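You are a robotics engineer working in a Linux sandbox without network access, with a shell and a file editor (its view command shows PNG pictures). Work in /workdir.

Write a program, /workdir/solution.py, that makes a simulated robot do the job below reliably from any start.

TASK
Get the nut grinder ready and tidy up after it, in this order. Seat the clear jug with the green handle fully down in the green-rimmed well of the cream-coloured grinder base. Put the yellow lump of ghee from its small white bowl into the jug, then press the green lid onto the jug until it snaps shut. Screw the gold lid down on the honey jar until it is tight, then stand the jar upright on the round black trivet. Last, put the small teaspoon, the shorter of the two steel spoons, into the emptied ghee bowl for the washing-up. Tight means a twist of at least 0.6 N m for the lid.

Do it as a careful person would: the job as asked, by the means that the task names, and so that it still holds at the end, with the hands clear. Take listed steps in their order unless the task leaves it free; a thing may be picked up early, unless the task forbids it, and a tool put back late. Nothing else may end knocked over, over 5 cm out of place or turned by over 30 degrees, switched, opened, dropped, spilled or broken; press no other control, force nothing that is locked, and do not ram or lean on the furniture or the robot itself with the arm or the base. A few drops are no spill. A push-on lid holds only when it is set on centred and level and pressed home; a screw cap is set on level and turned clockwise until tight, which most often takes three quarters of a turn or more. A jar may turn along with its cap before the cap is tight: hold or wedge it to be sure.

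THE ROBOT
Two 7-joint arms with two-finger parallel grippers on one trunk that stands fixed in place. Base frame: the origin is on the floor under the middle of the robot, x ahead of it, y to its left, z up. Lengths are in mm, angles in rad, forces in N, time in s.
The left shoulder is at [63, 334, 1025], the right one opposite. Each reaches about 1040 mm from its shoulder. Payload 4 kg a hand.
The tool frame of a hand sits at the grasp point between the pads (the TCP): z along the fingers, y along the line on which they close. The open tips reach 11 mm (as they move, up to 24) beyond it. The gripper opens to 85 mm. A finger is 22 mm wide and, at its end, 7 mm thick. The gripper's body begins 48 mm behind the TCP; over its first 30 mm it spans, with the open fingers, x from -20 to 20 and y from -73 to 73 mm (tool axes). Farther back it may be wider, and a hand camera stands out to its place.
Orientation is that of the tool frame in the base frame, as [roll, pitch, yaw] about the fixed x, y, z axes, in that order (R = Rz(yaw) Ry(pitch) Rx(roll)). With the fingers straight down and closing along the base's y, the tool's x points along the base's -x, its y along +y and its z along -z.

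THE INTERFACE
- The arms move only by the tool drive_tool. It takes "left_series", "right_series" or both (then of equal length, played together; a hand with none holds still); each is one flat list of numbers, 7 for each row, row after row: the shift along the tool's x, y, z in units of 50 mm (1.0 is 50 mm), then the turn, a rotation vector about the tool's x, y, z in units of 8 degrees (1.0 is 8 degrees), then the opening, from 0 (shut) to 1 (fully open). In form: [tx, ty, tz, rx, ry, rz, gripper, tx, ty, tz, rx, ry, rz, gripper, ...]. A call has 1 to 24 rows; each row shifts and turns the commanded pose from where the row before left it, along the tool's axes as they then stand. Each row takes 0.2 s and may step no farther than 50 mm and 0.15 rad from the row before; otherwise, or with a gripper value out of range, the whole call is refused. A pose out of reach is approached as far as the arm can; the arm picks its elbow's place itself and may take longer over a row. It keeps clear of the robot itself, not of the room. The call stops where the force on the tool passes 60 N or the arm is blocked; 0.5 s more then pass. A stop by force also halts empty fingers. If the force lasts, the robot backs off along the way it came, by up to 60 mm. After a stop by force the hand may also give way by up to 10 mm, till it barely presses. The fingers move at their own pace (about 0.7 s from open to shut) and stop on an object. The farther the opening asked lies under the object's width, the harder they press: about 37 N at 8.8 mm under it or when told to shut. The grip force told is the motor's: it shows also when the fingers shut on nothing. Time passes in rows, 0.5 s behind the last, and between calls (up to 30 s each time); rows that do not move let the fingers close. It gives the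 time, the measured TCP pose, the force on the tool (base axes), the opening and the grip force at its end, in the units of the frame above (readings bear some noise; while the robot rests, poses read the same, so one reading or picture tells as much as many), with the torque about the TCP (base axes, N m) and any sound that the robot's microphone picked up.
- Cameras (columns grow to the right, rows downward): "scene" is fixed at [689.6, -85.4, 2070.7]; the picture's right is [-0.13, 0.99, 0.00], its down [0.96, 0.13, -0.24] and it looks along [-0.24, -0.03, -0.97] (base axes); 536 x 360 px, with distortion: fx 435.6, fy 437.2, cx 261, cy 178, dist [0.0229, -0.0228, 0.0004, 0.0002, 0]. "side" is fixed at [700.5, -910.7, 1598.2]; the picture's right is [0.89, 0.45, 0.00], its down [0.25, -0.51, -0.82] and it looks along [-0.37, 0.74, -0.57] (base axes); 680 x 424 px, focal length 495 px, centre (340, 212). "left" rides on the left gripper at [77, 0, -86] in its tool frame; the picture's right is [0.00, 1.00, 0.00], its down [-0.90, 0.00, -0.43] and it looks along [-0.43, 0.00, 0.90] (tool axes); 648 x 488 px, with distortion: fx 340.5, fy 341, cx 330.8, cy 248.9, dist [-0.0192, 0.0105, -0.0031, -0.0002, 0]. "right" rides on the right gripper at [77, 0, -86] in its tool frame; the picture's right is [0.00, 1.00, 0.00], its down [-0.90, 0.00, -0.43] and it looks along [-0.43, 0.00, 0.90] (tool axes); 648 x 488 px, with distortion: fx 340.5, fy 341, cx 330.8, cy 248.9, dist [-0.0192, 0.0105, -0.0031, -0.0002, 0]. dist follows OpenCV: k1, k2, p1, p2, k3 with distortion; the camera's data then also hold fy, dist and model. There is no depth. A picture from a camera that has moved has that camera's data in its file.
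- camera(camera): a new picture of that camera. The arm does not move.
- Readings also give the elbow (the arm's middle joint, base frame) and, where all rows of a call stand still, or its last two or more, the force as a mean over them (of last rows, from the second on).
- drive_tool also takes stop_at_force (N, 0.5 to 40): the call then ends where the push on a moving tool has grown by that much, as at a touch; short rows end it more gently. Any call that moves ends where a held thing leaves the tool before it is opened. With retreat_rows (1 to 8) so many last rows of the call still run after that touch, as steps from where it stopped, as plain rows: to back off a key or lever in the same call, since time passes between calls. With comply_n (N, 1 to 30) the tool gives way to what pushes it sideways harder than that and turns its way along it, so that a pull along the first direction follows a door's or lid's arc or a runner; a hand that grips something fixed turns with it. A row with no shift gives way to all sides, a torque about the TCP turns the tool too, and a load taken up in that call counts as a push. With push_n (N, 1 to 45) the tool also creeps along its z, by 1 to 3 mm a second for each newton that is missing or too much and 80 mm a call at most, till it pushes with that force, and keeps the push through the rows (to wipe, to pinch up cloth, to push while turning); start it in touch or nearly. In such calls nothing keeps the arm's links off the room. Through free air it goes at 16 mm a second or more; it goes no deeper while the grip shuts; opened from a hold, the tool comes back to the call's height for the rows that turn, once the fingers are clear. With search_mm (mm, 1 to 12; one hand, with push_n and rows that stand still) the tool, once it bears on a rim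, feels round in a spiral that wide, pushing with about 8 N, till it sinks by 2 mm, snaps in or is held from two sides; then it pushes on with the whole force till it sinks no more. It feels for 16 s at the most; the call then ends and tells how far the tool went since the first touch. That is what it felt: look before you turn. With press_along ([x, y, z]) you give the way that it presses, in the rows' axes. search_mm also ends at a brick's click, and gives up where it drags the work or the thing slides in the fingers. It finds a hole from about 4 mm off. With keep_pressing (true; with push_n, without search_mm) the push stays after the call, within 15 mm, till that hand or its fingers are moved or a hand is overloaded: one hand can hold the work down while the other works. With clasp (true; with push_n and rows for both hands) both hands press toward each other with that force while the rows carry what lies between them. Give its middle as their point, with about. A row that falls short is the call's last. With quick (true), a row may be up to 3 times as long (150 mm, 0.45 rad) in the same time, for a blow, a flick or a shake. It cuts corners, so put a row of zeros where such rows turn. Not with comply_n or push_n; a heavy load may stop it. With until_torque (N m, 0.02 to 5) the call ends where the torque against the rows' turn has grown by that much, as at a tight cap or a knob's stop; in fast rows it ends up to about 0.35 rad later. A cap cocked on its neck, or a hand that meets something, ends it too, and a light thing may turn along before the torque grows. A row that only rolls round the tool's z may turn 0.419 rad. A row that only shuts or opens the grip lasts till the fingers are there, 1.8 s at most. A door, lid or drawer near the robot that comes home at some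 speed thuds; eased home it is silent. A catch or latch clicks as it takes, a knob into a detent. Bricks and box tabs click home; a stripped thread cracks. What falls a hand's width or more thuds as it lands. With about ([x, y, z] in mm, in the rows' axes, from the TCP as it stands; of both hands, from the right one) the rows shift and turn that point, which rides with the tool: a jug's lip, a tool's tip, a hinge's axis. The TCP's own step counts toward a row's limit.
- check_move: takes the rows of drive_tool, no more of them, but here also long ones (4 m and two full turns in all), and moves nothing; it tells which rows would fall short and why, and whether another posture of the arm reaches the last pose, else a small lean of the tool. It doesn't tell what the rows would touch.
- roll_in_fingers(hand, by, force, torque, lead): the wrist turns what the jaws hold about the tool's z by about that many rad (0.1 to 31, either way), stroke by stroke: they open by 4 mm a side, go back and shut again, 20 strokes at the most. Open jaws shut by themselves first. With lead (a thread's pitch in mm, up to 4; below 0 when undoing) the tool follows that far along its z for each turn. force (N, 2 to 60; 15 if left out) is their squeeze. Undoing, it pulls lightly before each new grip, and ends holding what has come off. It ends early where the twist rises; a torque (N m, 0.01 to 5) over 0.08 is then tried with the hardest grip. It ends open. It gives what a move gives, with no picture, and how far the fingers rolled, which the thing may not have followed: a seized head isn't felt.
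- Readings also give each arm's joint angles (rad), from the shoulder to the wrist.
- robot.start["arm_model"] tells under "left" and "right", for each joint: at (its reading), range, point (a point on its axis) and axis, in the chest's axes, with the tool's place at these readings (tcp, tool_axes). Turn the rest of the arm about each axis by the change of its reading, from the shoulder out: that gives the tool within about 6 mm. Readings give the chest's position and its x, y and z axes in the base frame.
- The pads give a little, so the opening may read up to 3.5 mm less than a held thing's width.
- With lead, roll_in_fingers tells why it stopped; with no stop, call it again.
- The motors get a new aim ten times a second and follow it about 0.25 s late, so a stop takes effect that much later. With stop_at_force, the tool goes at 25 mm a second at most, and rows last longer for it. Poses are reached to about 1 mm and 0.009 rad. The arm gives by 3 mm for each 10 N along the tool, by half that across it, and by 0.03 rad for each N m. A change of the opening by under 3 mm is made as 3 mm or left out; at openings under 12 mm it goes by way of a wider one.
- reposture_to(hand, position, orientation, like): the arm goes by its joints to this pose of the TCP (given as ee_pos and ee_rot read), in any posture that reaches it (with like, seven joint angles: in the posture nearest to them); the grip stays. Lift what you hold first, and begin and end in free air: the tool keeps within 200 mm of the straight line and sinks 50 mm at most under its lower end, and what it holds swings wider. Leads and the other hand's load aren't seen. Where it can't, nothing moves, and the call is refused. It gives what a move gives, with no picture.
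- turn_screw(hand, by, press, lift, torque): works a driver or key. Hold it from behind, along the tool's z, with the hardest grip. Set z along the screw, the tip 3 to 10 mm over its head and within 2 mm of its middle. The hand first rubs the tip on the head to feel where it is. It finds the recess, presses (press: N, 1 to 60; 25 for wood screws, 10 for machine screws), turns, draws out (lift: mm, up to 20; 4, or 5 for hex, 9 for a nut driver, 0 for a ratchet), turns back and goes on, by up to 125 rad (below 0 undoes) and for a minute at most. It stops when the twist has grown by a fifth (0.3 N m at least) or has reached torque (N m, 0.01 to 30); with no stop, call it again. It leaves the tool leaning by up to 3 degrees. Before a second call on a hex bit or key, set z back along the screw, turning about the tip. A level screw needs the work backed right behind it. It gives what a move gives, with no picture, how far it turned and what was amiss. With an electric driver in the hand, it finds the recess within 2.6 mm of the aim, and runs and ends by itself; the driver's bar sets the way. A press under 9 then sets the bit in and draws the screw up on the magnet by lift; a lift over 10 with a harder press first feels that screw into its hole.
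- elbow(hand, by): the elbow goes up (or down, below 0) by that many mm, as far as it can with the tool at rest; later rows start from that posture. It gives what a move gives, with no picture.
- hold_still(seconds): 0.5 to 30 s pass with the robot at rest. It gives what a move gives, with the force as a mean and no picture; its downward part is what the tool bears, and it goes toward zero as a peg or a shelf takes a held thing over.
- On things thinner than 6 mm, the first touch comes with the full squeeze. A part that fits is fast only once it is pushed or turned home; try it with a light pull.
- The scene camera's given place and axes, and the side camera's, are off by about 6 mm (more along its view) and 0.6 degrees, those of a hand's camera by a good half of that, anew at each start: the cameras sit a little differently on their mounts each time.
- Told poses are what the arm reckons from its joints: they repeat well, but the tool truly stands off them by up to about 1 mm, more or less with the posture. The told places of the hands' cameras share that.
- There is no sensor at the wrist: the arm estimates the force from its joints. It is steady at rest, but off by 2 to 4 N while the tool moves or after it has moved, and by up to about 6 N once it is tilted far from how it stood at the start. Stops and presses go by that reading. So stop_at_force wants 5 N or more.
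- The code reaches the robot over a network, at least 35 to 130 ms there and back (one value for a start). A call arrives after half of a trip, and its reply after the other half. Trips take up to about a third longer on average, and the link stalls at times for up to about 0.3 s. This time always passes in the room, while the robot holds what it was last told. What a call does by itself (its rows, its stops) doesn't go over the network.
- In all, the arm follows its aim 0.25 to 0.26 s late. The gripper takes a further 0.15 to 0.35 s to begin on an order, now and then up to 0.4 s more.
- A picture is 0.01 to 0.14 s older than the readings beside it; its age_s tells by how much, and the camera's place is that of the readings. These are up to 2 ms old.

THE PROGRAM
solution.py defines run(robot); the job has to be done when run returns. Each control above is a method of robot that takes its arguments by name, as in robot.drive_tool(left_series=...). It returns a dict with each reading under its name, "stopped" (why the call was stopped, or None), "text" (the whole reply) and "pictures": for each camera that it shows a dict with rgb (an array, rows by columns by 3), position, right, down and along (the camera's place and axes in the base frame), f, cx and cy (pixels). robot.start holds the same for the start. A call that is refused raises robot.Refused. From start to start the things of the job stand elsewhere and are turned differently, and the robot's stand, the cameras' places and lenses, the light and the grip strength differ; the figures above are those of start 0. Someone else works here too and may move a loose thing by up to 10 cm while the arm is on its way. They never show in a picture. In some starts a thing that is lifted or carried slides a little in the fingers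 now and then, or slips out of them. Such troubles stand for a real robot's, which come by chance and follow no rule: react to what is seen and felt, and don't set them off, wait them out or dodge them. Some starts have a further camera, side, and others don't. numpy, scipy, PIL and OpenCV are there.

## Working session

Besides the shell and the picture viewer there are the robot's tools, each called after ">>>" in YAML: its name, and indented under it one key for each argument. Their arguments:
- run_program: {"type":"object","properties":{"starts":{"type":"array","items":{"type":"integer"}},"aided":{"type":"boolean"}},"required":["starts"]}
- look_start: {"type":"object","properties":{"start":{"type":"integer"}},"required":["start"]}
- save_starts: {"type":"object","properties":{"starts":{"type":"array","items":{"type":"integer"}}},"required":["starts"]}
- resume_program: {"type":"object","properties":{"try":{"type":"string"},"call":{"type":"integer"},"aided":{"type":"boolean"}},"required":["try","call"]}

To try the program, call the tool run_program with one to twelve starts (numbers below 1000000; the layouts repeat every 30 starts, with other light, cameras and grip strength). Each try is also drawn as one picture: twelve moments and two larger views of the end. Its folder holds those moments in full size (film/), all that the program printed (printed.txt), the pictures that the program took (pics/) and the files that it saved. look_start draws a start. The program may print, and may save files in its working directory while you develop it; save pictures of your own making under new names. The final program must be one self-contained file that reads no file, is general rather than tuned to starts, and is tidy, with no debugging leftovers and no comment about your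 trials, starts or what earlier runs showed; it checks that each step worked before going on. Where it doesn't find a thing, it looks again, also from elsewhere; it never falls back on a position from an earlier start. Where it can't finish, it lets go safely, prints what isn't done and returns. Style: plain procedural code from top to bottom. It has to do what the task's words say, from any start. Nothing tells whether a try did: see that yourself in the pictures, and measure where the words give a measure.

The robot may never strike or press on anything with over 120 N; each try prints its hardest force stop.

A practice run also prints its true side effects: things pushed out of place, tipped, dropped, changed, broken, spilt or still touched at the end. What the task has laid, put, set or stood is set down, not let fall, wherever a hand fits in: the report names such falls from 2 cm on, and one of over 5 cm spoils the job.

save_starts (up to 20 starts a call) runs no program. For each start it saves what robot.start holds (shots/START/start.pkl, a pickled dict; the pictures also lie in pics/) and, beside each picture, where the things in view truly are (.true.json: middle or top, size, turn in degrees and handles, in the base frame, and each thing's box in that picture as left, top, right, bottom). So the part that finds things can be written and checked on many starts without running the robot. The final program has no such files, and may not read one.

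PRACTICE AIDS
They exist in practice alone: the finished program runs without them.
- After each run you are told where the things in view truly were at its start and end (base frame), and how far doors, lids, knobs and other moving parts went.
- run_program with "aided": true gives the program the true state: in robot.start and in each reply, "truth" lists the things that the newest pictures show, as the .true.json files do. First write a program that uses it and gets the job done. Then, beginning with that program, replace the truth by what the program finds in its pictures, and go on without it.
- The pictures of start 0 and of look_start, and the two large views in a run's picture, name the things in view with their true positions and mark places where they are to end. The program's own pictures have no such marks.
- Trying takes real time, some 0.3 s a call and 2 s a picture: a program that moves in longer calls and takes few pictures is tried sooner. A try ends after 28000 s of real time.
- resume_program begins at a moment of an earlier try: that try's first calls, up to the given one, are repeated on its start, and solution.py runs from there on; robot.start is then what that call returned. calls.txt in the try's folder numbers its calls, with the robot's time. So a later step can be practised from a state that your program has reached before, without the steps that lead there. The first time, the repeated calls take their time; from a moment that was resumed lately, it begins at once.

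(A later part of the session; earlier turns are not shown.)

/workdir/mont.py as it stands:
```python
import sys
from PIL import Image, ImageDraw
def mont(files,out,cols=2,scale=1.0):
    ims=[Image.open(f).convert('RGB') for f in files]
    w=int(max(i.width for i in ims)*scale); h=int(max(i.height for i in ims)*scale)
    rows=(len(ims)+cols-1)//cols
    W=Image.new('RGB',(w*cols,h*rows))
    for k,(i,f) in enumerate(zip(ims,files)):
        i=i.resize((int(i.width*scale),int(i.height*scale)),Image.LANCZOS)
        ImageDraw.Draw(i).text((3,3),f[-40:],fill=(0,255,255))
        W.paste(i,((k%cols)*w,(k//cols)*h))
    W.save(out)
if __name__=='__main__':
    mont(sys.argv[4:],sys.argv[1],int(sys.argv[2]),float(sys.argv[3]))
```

View /workdir/m0.png

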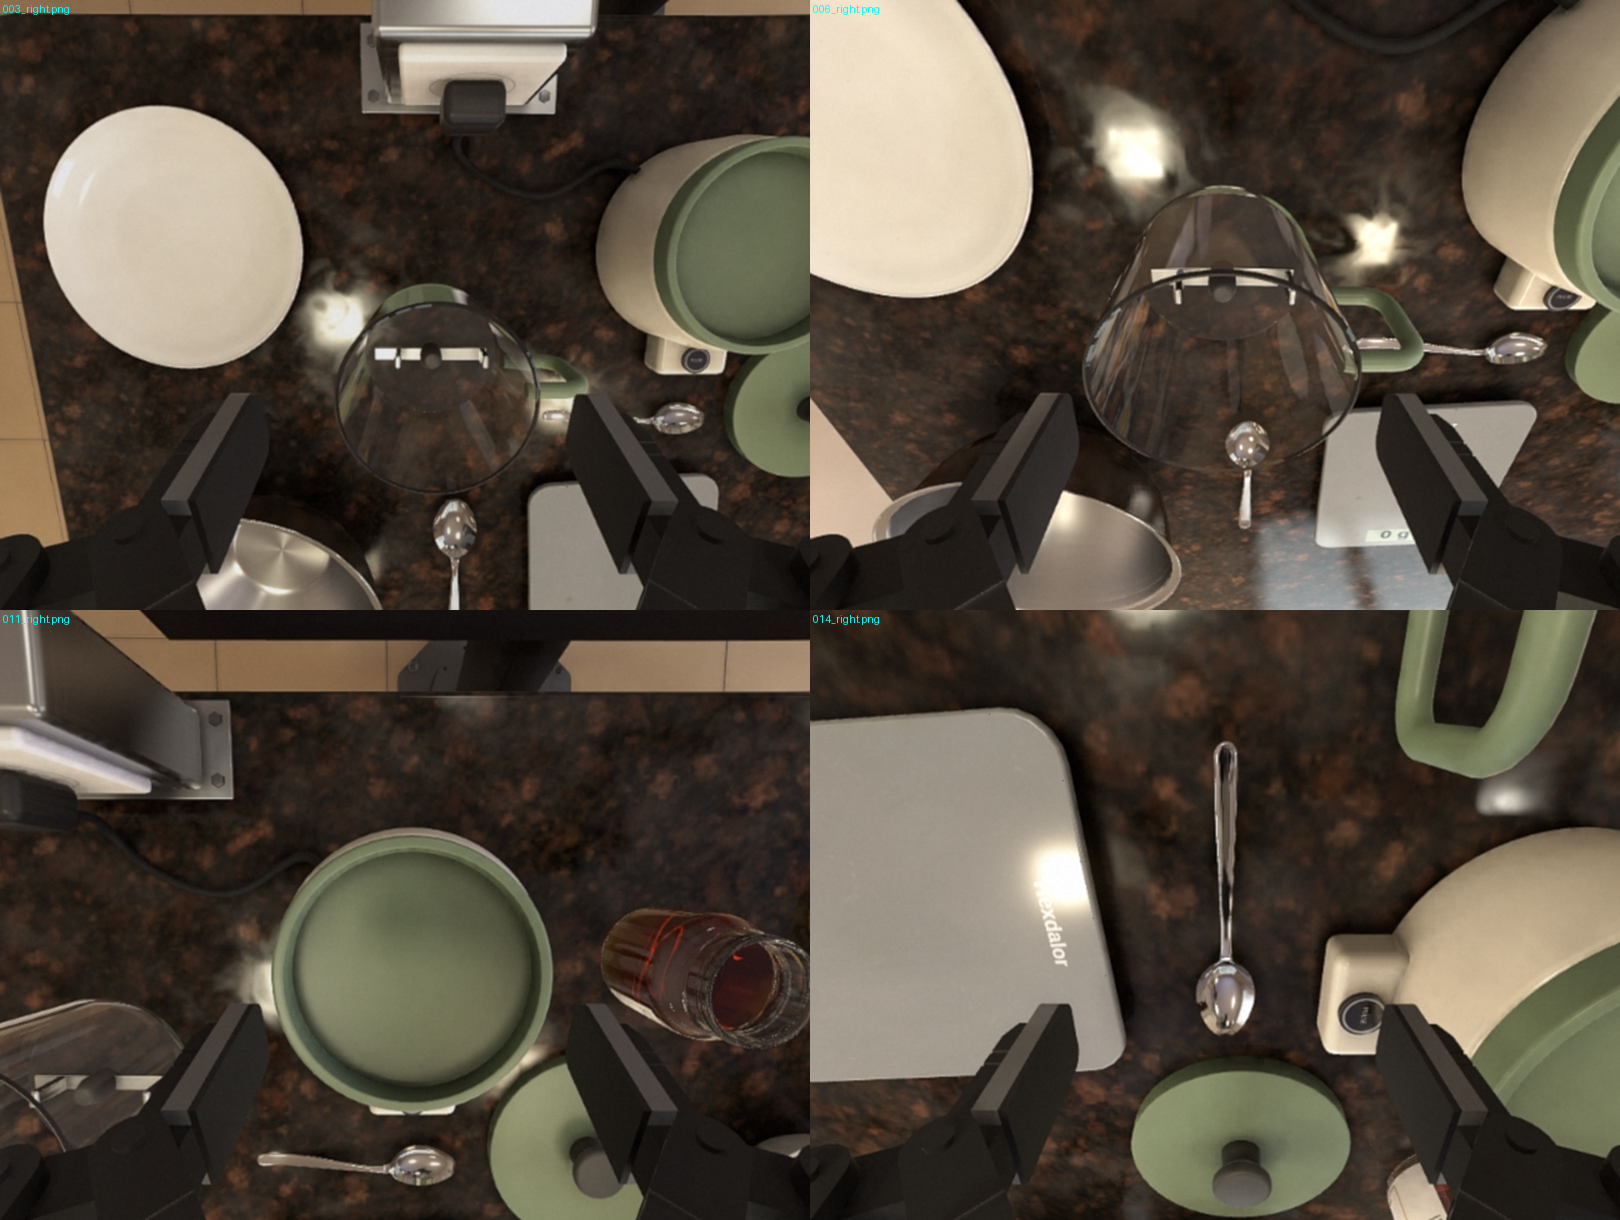

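View /workdir/m1.png

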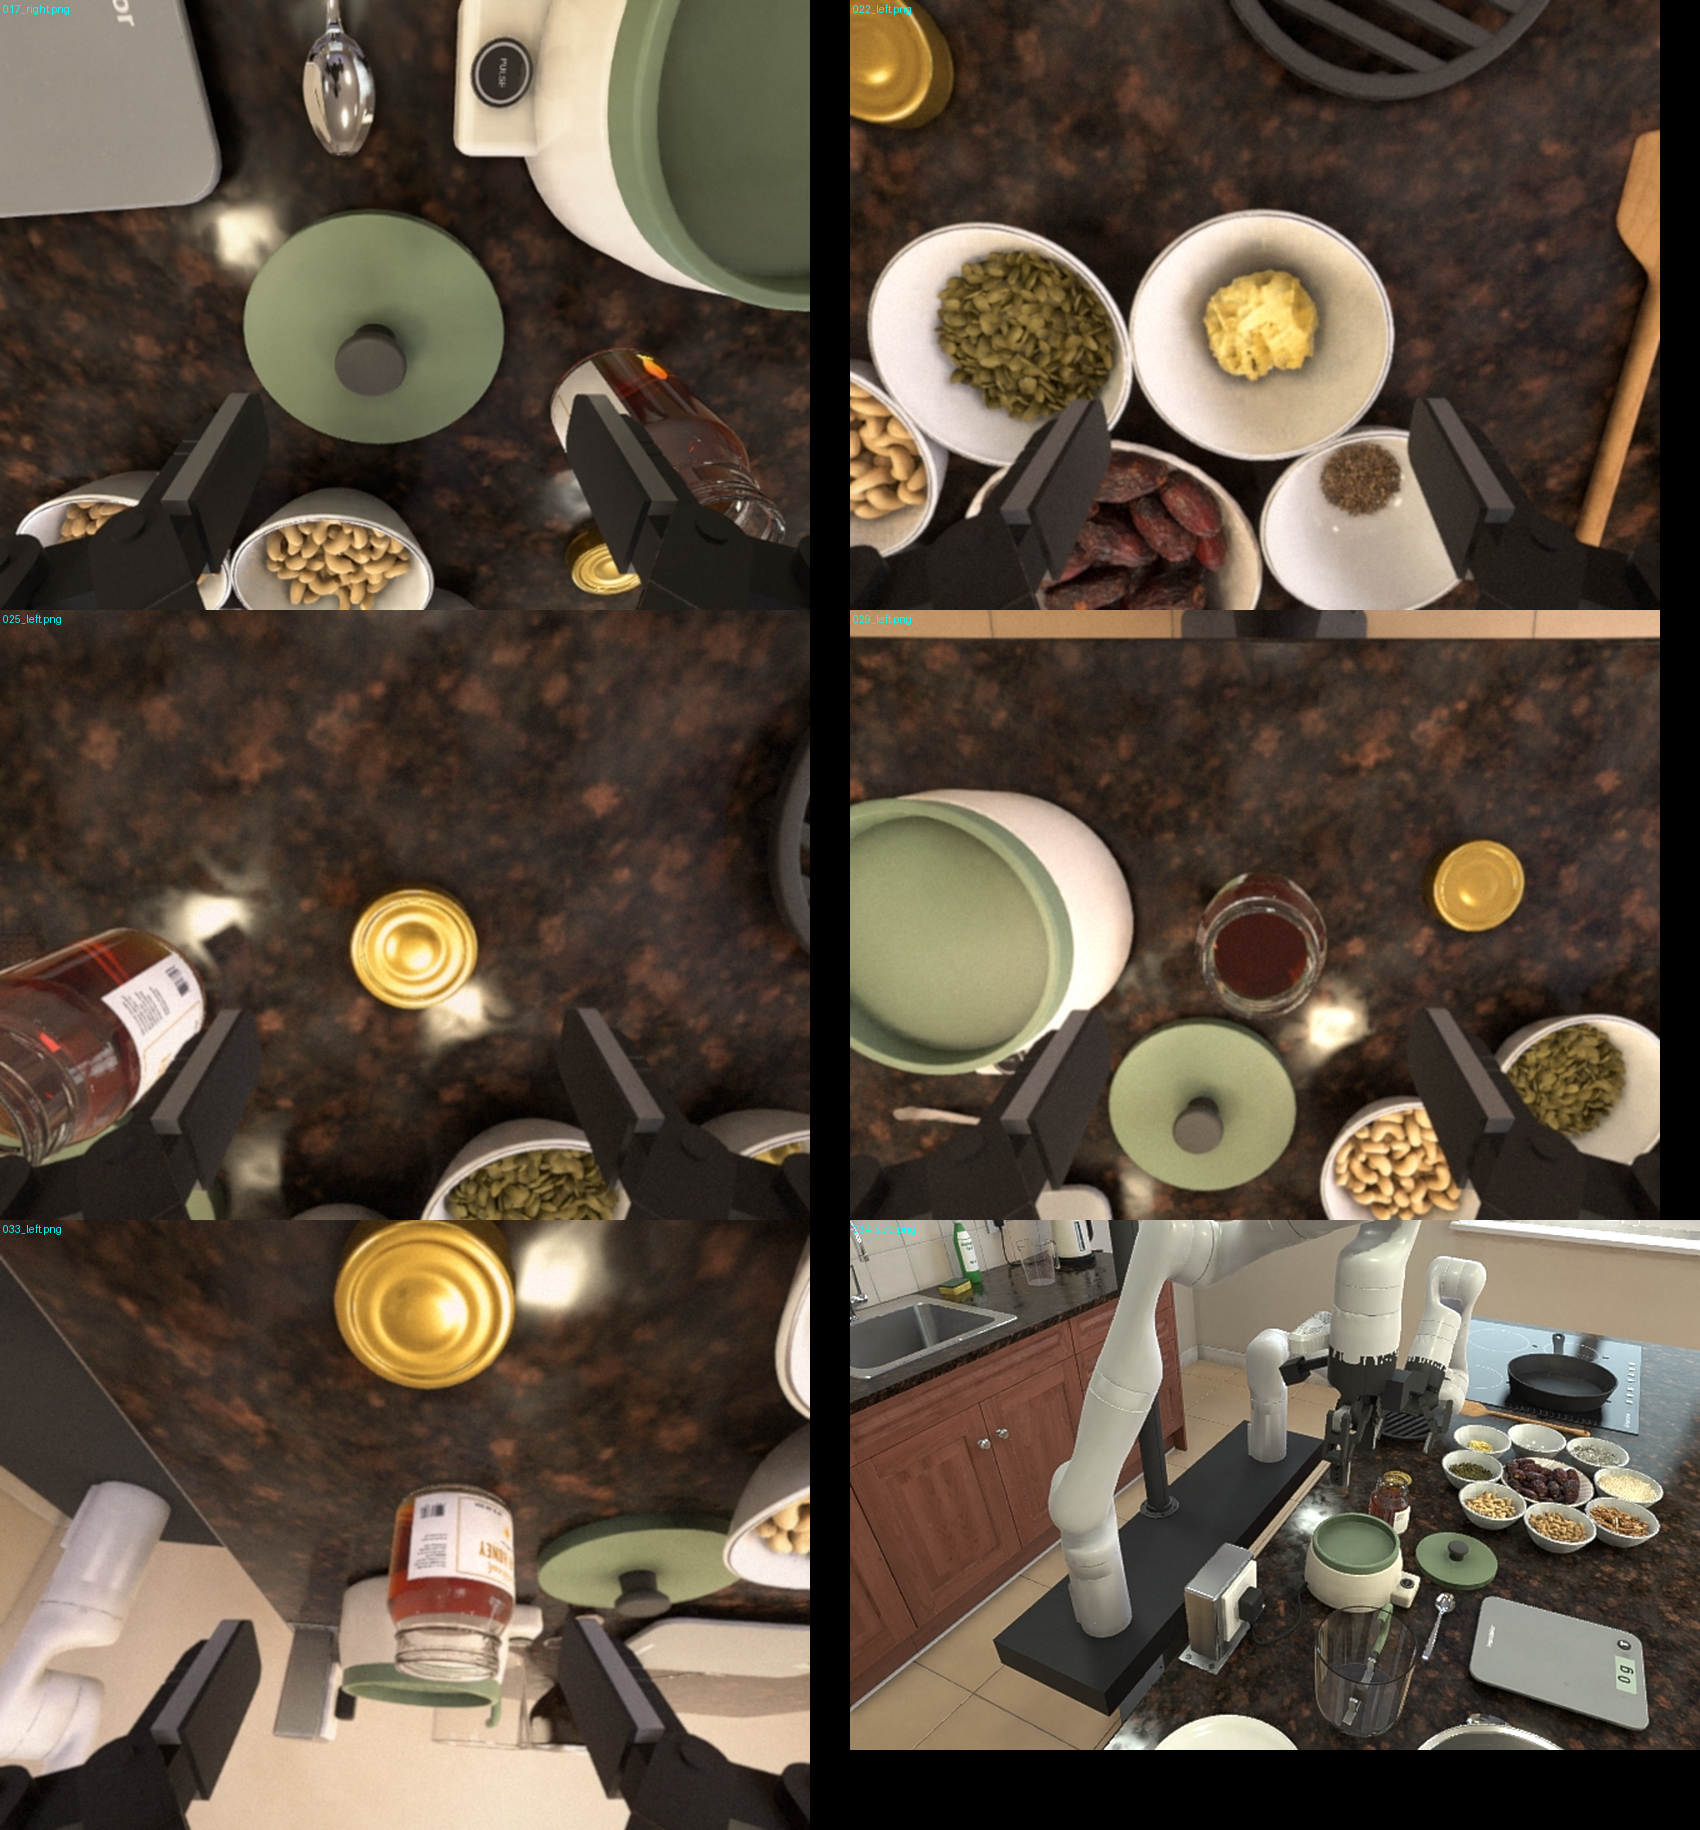

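```bash
cd /workdir/dev && cat > base.py <<'E'
import pickle
import numpy as np
import cv2
from scipy.spatial.transform import Rotation as Rot

S = {}
SHOULDER = {"left": np.array([60.0, 330.0]), "right": np.array([60.0, -330.0])}
FLIP = np.diag([1.0, -1.0, -1.0])

def rotvec(v):
    return Rot.from_rotvec(np.asarray(v, float)).as_matrix()

def wrap(a):
    return (a + 180.0) % 360.0 - 180.0

def unit(deg):
    return np.array([np.cos(np.radians(deg)), np.sin(np.radians(deg))])

def angle(v):
    return np.degrees(np.arctan2(v[1], v[0]))

def note(reply):
    for k, v in reply.items():
        if k.startswith(("left_", "right_")) or k == "time":
            S[k] = v
    return reply

def pose(hand):
    return np.array(S[hand + "_ee_pos"], float), Rot.from_euler("xyz", S[hand + "_ee_rot"]).as_matrix()

def outward(hand, p):
    return angle(np.asarray(p)[:2] - SHOULDER[hand])

def orient(heading, lean=(0.0, 0.0)):
    return rotvec(np.radians([lean[1], -lean[0], 0.0])) @ rotvec([0, 0, np.radians(heading)]) @ FLIP

def split(R):
    z = R[:, 2]
    n = np.hypot(z[0], z[1])
    lean = np.degrees(np.arctan2(n, -z[2])) * z[:2] / max(n, 1e-9)
    return angle((orient(0, lean) @ FLIP).T @ R[:, 0]), lean

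def rows_between(hand, p0, R0, p1, R1, grip, step=45.0, turn=0.13):
    h0, l0 = split(R0)
    h1, l1 = split(R1)
    s0, s1 = wrap(h0 - outward(hand, p0)), wrap(h1 - outward(hand, p1))
    dh = s1 - s0 + wrap(outward(hand, p1) - outward(hand, p0))
    n = max(1, int(np.ceil(max(np.linalg.norm(p1 - p0) / step, np.radians(np.hypot(dh, np.linalg.norm(l1 - l0))) / turn))))
    rows, p, R = [], p0, R0
    for i in range(1, n + 1):
        q, Q = p0 + (p1 - p0) * i / n, orient(h0 + dh * i / n, l0 + (l1 - l0) * i / n)
        rows.append([*(R.T @ (q - p) / 50), *(Rot.from_matrix(R.T @ Q).as_rotvec() / np.radians(8)), grip])
        p, R = q, Q
    return rows

def flat(rows):
    return [float(x) for row in rows for x in row]

def report(tag, hand, r):
    extra = [l for l in r["text"].split("\n") if not l.startswith(("left_", "right_", "time", "chest", "left joints", "right joints", "truth"))]
    print(f"{tag} {hand} p {r[hand+'_ee_pos']} F {r[hand+'_force']} M {r[hand+'_moment']} w {r[hand+'_grip_width']} ff {r[hand+'_finger_force']} t {r['time']} stop {r['stopped']} {extra}")

def drive(hand, rows, **kw):
    for i in range(0, len(rows), 24):
        r = note(S["robot"].drive_tool(**{hand + "_series": flat(rows[i:i + 24])}, **kw))
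        if r["stopped"]:
            break
    return r

def move(hand, p=None, R=None, step=45.0, turn=0.13, **kw):
    p0, R0 = pose(hand)
    p = p0 if p is None else np.array(p, float)
    R = R0 if R is None else R
    r = drive(hand, rows_between(hand, p0, R0, p, R, S.get(hand + "_cmd", 1.0), step, turn), **kw)
    p1, R1 = pose(hand)
    report(f"move err {np.round(p1-p,1)} rot {np.round(Rot.from_matrix(R1@R.T).as_rotvec(),3)}", hand, r)
    return r

def grip(hand, mm):
    S[hand + "_cmd"] = float(np.clip(mm / 85.0, 0, 1))
    r = drive(hand, [[0, 0, 0, 0, 0, 0, S[hand + "_cmd"]]])
    report(f"grip {mm}", hand, r)
    return r

def snap(cam, name):
    r = note(S["robot"].camera(camera=cam))
    pic = dict(r["pictures"][cam])
    pic["state"] = {k: v for k, v in S.items() if k != "robot"}
    pic["truth"] = r.get("truth")
    pickle.dump(pic, open(f"{name}.pkl", "wb"))
    S["truth"] = {t["name"]: t for t in (r.get("truth") or [])}
    return pic

def begin(robot):
    S.clear()
    S["robot"] = robot
    note(robot.start)

def look(hand, target, dist, spin=0.0, tilt=25.5):
    az = outward(hand, target)
    R = orient(az + spin, tilt * unit(az))
    along = R @ np.array([-0.43, 0, 0.903])
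    cam = np.array(target, float) - dist * along
    return move(hand, cam - R @ np.array([77, 0, -86.0]), R)
E
cat > e2.py <<'E'
def run(robot):
    begin(robot)
    print(type(robot.start["truth"]), str(robot.start["truth"])[:300])
    move("left", [350, 300, 1220], orient(0))
    snap("left", "L0")
    k = 0
    for tgt, d, spin, tilt in [([520, -300, 900], 420, 0, 25), ([520, -300, 900], 400, 80, 10), ([520, -300, 900], 400, -80, 10), ([450, -300, 900], 380, 0, -5), ([560, -130, 900], 380, 0, 30)]:
        look("right", tgt, d, spin, tilt); snap("right", f"R{k}"); k += 1
    move("right", [400, -450, 1200], orient(0))
    k = 0
    for tgt, d, spin, tilt in [([450, 200, 900], 420, 0, 25), ([450, 200, 900], 400, 80, 10), ([450, 200, 900], 400, -80, 10), ([400, 200, 900], 380, 0, -5), ([480, 0, 900], 380, 0, 30)]:
        look("left", tgt, d, spin, tilt); snap("left", f"L{k}"); k += 1
    move("left", [350, 400, 1200], orient(0))
    # side view of the jug
    move("right", [430, -560, 1100], orient(45))
    move("right", [440, -560, 1000], orient(-130, 45 * unit(50)))
    snap("right", "jug_side")
    move("right", [430, -560, 1100], orient(-90))
    move("right", [570, -400, 1100], orient(-90))
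    # wall pinch on the robot's side
    move("right", [510, -400, 1050], orient(-90))
    grip("right", 40)
    move("right", [510, -400, 995], orient(-90), step=20)
    snap("right", "jug_pre")
    grip("right", 0)
    snap("right", "jug_grip")
    move("right", [510, -400, 1095], orient(-90), step=20)
    report("hold", "right", robot.hold_still(seconds=1))
    snap("right", "jug_lift"); print(S["truth"].get("grinder jug"))
    snap("side", "jug_lift_side"); print(S["truth"].get("grinder jug"))
    move("right", [420, -190, 1095], orient(-90), step=30)
    snap("right", "jug_over"); print(S["truth"].get("grinder jug"))
    snap("side", "jug_over_side")
E
cat base.py e2.py > ../solution.py
```

```text
(no output)
```

>>> run_program:
  starts: [0]
  aided: true

```text
start 0: the program ran to its end; ended at 70 s after 45 calls; force stops 0; side effects: grinder jug is still touched; picture: runs/004_start0/film.png
truly, at the start (base frame, mm): grinder jug middle [570.0, -378.0, 955.0], turned 90.0 degrees; grinder well top [480.0, -190.0, 973.0], turned 90.0 degrees; ghee lump middle [584.0, 285.0, 919.0]; honey jar middle [486.0, -28.0, 948.0], turned 128.0 degrees; trivet middle [400.0, 341.0, 909.0], turned -114.0 degrees; teaspoon middle [630.0, -230.0, 907.0], turned 90.0 degrees; ghee bowl middle [585.0, 285.0, 925.0], turned 90.0 degrees; lid middle [460.0, 110.0, 907.0], turned 90.0 degrees; nut grinder plug middle [387.0, -380.0, 978.0], turned 90.0 degrees; side plate middle [480.0, -600.0, 910.0], turned 90.0 degrees; pumpkin seed bowl middle [590.0, 169.0, 925.0], turned 90.0 degrees; nut grinder middle [493.0, -190.0, 944.0], turned 90.0 degrees; cashew bowl middle [646.0, 68.0, 925.0], turned 90.0 degrees; grinder lid middle [620.0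, -70.0, 918.0], turned 90.0 degrees; date middle [674.0, 179.0, 947.0], turned 87.0 degrees; date middle [674.0, 157.0, 936.0], turned 113.0 degrees
truly, at the end (base frame, mm): grinder jug middle [476.0, -167.0, 1051.0], turned 91.0 degrees; grinder well top [480.0, -190.0, 973.0], turned 90.0 degrees; ghee lump middle [584.0, 285.0, 919.0]; honey jar middle [486.0, -28.0, 948.0], turned 128.0 degrees; trivet middle [400.0, 341.0, 909.0], turned -114.0 degrees; teaspoon middle [630.0, -230.0, 907.0], turned 90.0 degrees; ghee bowl middle [585.0, 285.0, 925.0], turned 90.0 degrees; grinder beater middle [474.0, -187.0, 1013.0], turned to 0.1 degrees (shut 0.0, open 360.0); nut grinder middle [493.0, -190.0, 944.0], turned 90.0 degrees; pulse key middle [569.0, -190.0, 931.0], slid to -0.0 (shut 0.0, open 2.0); nut grinder plug middle [387.0, -380.0, 978.0], turned 90.0 degrees; nut grinder cord middle [422.0, -328.0, 910.0]; grinder lid middle [620.0, -70.0, 918.0], turned 90.0 degrees; lid middle [460.0, 110.0, 907.0], turned 90.0 degrees; cashew bowl middle [646.0, 68.0, 925.0], turned 90.0 degrees; wooden spatula middle [640.0, 495.0, 906.0], turned 178.0 degrees
truly, parts that move: pulse key slides from 0 (shut) to 2 (open) mm: -0 at the start, -0 to -0 on the way, -0 at the end; grinder beater turns from 0 (shut) to 360 (open) degrees: 0 at the start, 0 to 0.1 on the way, 0.1 at the end
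5] left p [501.9, 162.0, 1148.6] F [-2.3, 0.7, -0.1] M [-0.17, -0.43, -0.02] w 85.2 ff 0.1 t 40.8 stop None []
move err [-1.  -0.6  0.4] rot [ 0.005  0.006 -0.004] left p [436.7, 32.6, 1166.3] F [-0.4, -0.3, -0.5] M [0.03, -0.05, -0.11] w 85.2 ff 0.1 t 42.8 stop None []
move err [-1.3  0.9 -1.9] rot [-0.006 -0.007  0.002] left p [348.7, 400.9, 1198.1] F [0.2, -0.7, -0.5] M [0.05, -0.02, -0.07] w 85.2 ff 0.0 t 45.4 stop None []
move err [-0.3  0.4 -0.7] rot [ 0.007  0.003 -0.   ] right p [429.7, -559.6, 1099.3] F [-1.3, 0.5, -0.5] M [0.18, -0.16, -0.16] w 85.2 ff 0.1 t 47.4 stop None []
move err [-0.4 -0.5 -0.1] rot [-0.     0.001 -0.005] right p [439.6, -560.5, 999.9] F [-2.3, 0.1, -0.7] M [0.28, -0.54, -0.24] w 85.2 ff 0.0 t 53.6 stop None []
move err [0.8 0.1 0.5] rot [-0.005 -0.004  0.002] right p [430.8, -559.9, 1100.5] F [0.1, 0.2, -2.2] M [0.16, -0.08, -0.24] w 85.2 ff 0.0 t 56.4 stop None []
move err [-0.4  1.7 -1. ] rot [ 0.     0.004 -0.002] right p [569.6, -398.3, 1099.0] F [-0.4, -0.5, -1.6] M [0.31, 0.0, -0.24] w 85.2 ff 0.1 t 58.0 stop None []
move err [-0.3 -0.6  0.8] rot [ 0.004 -0.002 -0.   ] right p [509.7, -400.6, 1050.8] F [-0.6, -0.8, -0.4] M [0.39, -0.08, -0.23] w 85.2 ff 0.1 t 59.0 stop None []
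grip 40 right p [509.9, -400.7, 1050.4] F [-0.7, -0.6, -0.4] M [0.31, -0.19, -0.25] w 40.0 ff 0.1 t 60.6 stop None []
move err [-0.9 -0.9  0. ] rot [ 0.003  0.002 -0.003] right p [509.1, -400.9, 995.0] F [-0.6, -1.0, -0.9] M [0.37, -0.07, -0.1] w 40.0 ff 0.0 t 61.8 stop None []
grip 0 right p [510.7, -400.5, 996.8] F [0.4, -1.2, 1.8] M [0.35, -0.7, -0.15] w 3.2 ff 32.6 t 63.3 stop None []
move err [ 0.7 -0.6 -2.2] rot [ 0.     0.023 -0.003] right p [510.7, -400.6, 1092.8] F [-0.8, 0.0, -2.2] M [0.16, -0.1, -0.12] w 3.2 ff 32.5 t 65.0 stop None []
hold right p [510.7, -400.4, 1092.5] F [-0.8, 0.1, -2.0] M [0.15, -0.09, -0.12] w 3.2 ff 32.8 t 66.6 stop None []
{'name': 'grinder jug', 'centre': [567.0, -378.0, 1048.0], 'size': [169.0, 124.0, 110.0], 'yaw': 90.0, 'tilt': 4, 'foot_top_z': [988.0, 1108.0]}
{'name': 'grinder jug', 'centre': [567.0, -378.0, 1048.0], 'size': [169.0, 124.0, 110.0], 'yaw': 90.0, 'tilt': 4, 'foot_top_z': [988.0, 1108.0]}
move err [-1.4  0.4 -0.7] rot [ 0.003 -0.006  0.009] right p [418.6, -189.6, 1094.3] F [-0.6, -0.6, -2.3] M [0.2, -0.04, -0.06] w 3.2 ff 33.6 t 69.2 stop None []
{'name': 'grinder jug', 'centre': [476.0, -167.0, 1051.0], 'size': [169.0, 124.0, 110.0], 'yaw': 91.0, 'tilt': 3, 'foot_top_z': [993.0, 1110.0]}
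```

```bash
cd /workdir/runs/004_start0; cut -c1-220 printed.txt | head -20; ls pics | grep png; python3 - <<'E'
import pickle,glob
from PIL import Image
import sys; sys.path.insert(0,'/workdir')
from mont import mont
fs=[]
for n in ['jug_side','jug_pre','jug_grip','jug_lift','jug_lift_side','jug_over']:
    p=pickle.load(open(n+'.pkl','rb')); Image.fromarray(p['rgb']).save(f'/tmp/{n}.png'); fs.append(f'/tmp/{n}.png')
mont(fs,'/workdir/m0.png',2,1.2)
fs=[]
for n in ['R0','R1','R2','R3','R4','L0','L1','L2','L3','L4']:
    p=pickle.load(open(n+'.pkl','rb')); Image.fromarray(p['rgb']).save(f'/tmp/{n}.png'); fs.append(f'/tmp/{n}.png')
mont(fs,'/workdir/m1.png',3,0.8)
E
```

```text
<class 'list'> [{'name': 'grinder jug', 'centre': [570.0, -378.0, 955.0], 'size': [169.0, 124.0, 110.0], 'yaw': 90.0, 'tilt': 0, 'foot_top_z': [900.0, 1010.0]}, {'name': 'grinder well', 'top': [480.0, -190.0, 973.0], 'si
move err [-0.5  0.2  0.6] rot [-0.002 -0.     0.002] left p [349.5, 300.2, 1220.6] F [-0.8, -0.9, -0.9] M [0.13, -0.22, -0.15] w 85.2 ff 0.0 t 6.3 stop None []
move err [ 0.4 -0.1  0.9] rot [ 0.003  0.002 -0.001] right p [490.4, -302.1, 1210.5] F [-1.0, 0.8, 0.1] M [0.07, -0.31, -0.12] w 85.2 ff 0.1 t 12.7 stop None []
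move err [-1.  -0.4 -0.5] rot [ 0.002 -0.004 -0.   ] right p [481.4, -209.1, 1173.4] F [-1.2, 0.0, -0.7] M [0.18, -0.3, -0.07] w 85.2 ff 0.0 t 15.7 stop None []
move err [ 0.6 -0.3  0.1] rot [-0.001  0.002 -0.   ] right p [495.2, -395.7, 1174.0] F [-1.3, 0.0, -0.7] M [0.21, -0.23, -0.11] w 85.2 ff 0.1 t 20.8 stop None []
move err [-0.5  0.3 -0.7] rot [-0.004  0.001 -0.001] right p [557.7, -291.4, 1147.9] F [0.7, 0.2, 0.3] M [0.04, 0.09, 0.02] w 85.2 ff 0.0 t 23.9 stop None []
move err [-0.3  0.2  0.1] rot [-0.004 -0.002  0.001] right p [509.8, -149.8, 1166.0] F [-1.3, 0.4, -1.3] M [0.25, -0.56, -0.2] w 85.2 ff 0.0 t 25.9 stop None []
move err [ 0.5 -0.8 -1.7] rot [ 0.007 -0.004  0.003] right p [400.5, -450.8, 1198.3] F [0.1, -0.6, -0.6] M [0.27, 0.17, -0.13] w 85.2 ff 0.0 t 28.2 stop None []
move err [-0.1 -0.2 -0.1] rot [0.004 0.    0.006] left p [421.4, 209.3, 1209.5] F [-1.5, -0.7, 0.3] M [-0.02, -0.18, -0.05] w 85.2 ff 0.1 t 29.8 stop None []
move err [ 1.   0.6 -0.5] rot [-0.007 -0.002  0.002] left p [450.7, 299.3, 1173.4] F [-0.7, -1.5, 0.9] M [0.25, -0.1, -0.04] w 85.2 ff 0.0 t 32.8 stop None []
move err [-1.6 -0.6 -0.3] rot [ 0.007  0.002 -0.008] left p [388.9, 120.6, 1173.6] F [0.6, -0.4, 0.5] M [0.09, 0.11, -0.06] w 85.2 ff 0.0 t 37.9 stop None []
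move err [ 0.6  0.7 -0. ] rot [-0.005 -0.002  0.005] left p [501.9, 162.0, 1148.6] F [-2.3, 0.7, -0.1] M [-0.17, -0.43, -0.02] w 85.2 ff 0.1 t 40.8 stop None []
move err [-1.  -0.6  0.4] rot [ 0.005  0.006 -0.004] left p [436.7, 32.6, 1166.3] F [-0.4, -0.3, -0.5] M [0.03, -0.05, -0.11] w 85.2 ff 0.1 t 42.8 stop None []
move err [-1.3  0.9 -1.9] rot [-0.006 -0.007  0.002] left p [348.7, 400.9, 1198.1] F [0.2, -0.7, -0.5] M [0.05, -0.02, -0.07] w 85.2 ff 0.0 t 45.4 stop None []
move err [-0.3  0.4 -0.7] rot [ 0.007  0.003 -0.   ] right p [429.7, -559.6, 1099.3] F [-1.3, 0.5, -0.5] M [0.18, -0.16, -0.16] w 85.2 ff 0.1 t 47.4 stop None []
move err [-0.4 -0.5 -0.1] rot [-0.     0.001 -0.005] right p [439.6, -560.5, 999.9] F [-2.3, 0.1, -0.7] M [0.28, -0.54, -0.24] w 85.2 ff 0.0 t 53.6 stop None []
move err [0.8 0.1 0.5] rot [-0.005 -0.004  0.002] right p [430.8, -559.9, 1100.5] F [0.1, 0.2, -2.2] M [0.16, -0.08, -0.24] w 85.2 ff 0.0 t 56.4 stop None []
move err [-0.4  1.7 -1. ] rot [ 0.     0.004 -0.002] right p [569.6, -398.3, 1099.0] F [-0.4, -0.5, -1.6] M [0.31, 0.0, -0.24] w 85.2 ff 0.1 t 58.0 stop None []
move err [-0.3 -0.6  0.8] rot [ 0.004 -0.002 -0.   ] right p [509.7, -400.6, 1050.8] F [-0.6, -0.8, -0.4] M [0.39, -0.08, -0.23] w 85.2 ff 0.1 t 59.0 stop None []
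grip 40 right p [509.9, -400.7, 1050.4] F [-0.7, -0.6, -0.4] M [0.31, -0.19, -0.25] w 40.0 ff 0.1 t 60.6 stop None []
000_left.png
000_right.png
000_scene.png
000_side.png
004_left.png
008_right.png
010_right.png
013_right.png
015_right.png
018_right.png
021_left.png
024_left.png
027_left.png
029_left.png
031_left.png
038_right.png
045_right.png
048_right.png
051_right.png
052_side.png
055_right.png
056_side.png
```

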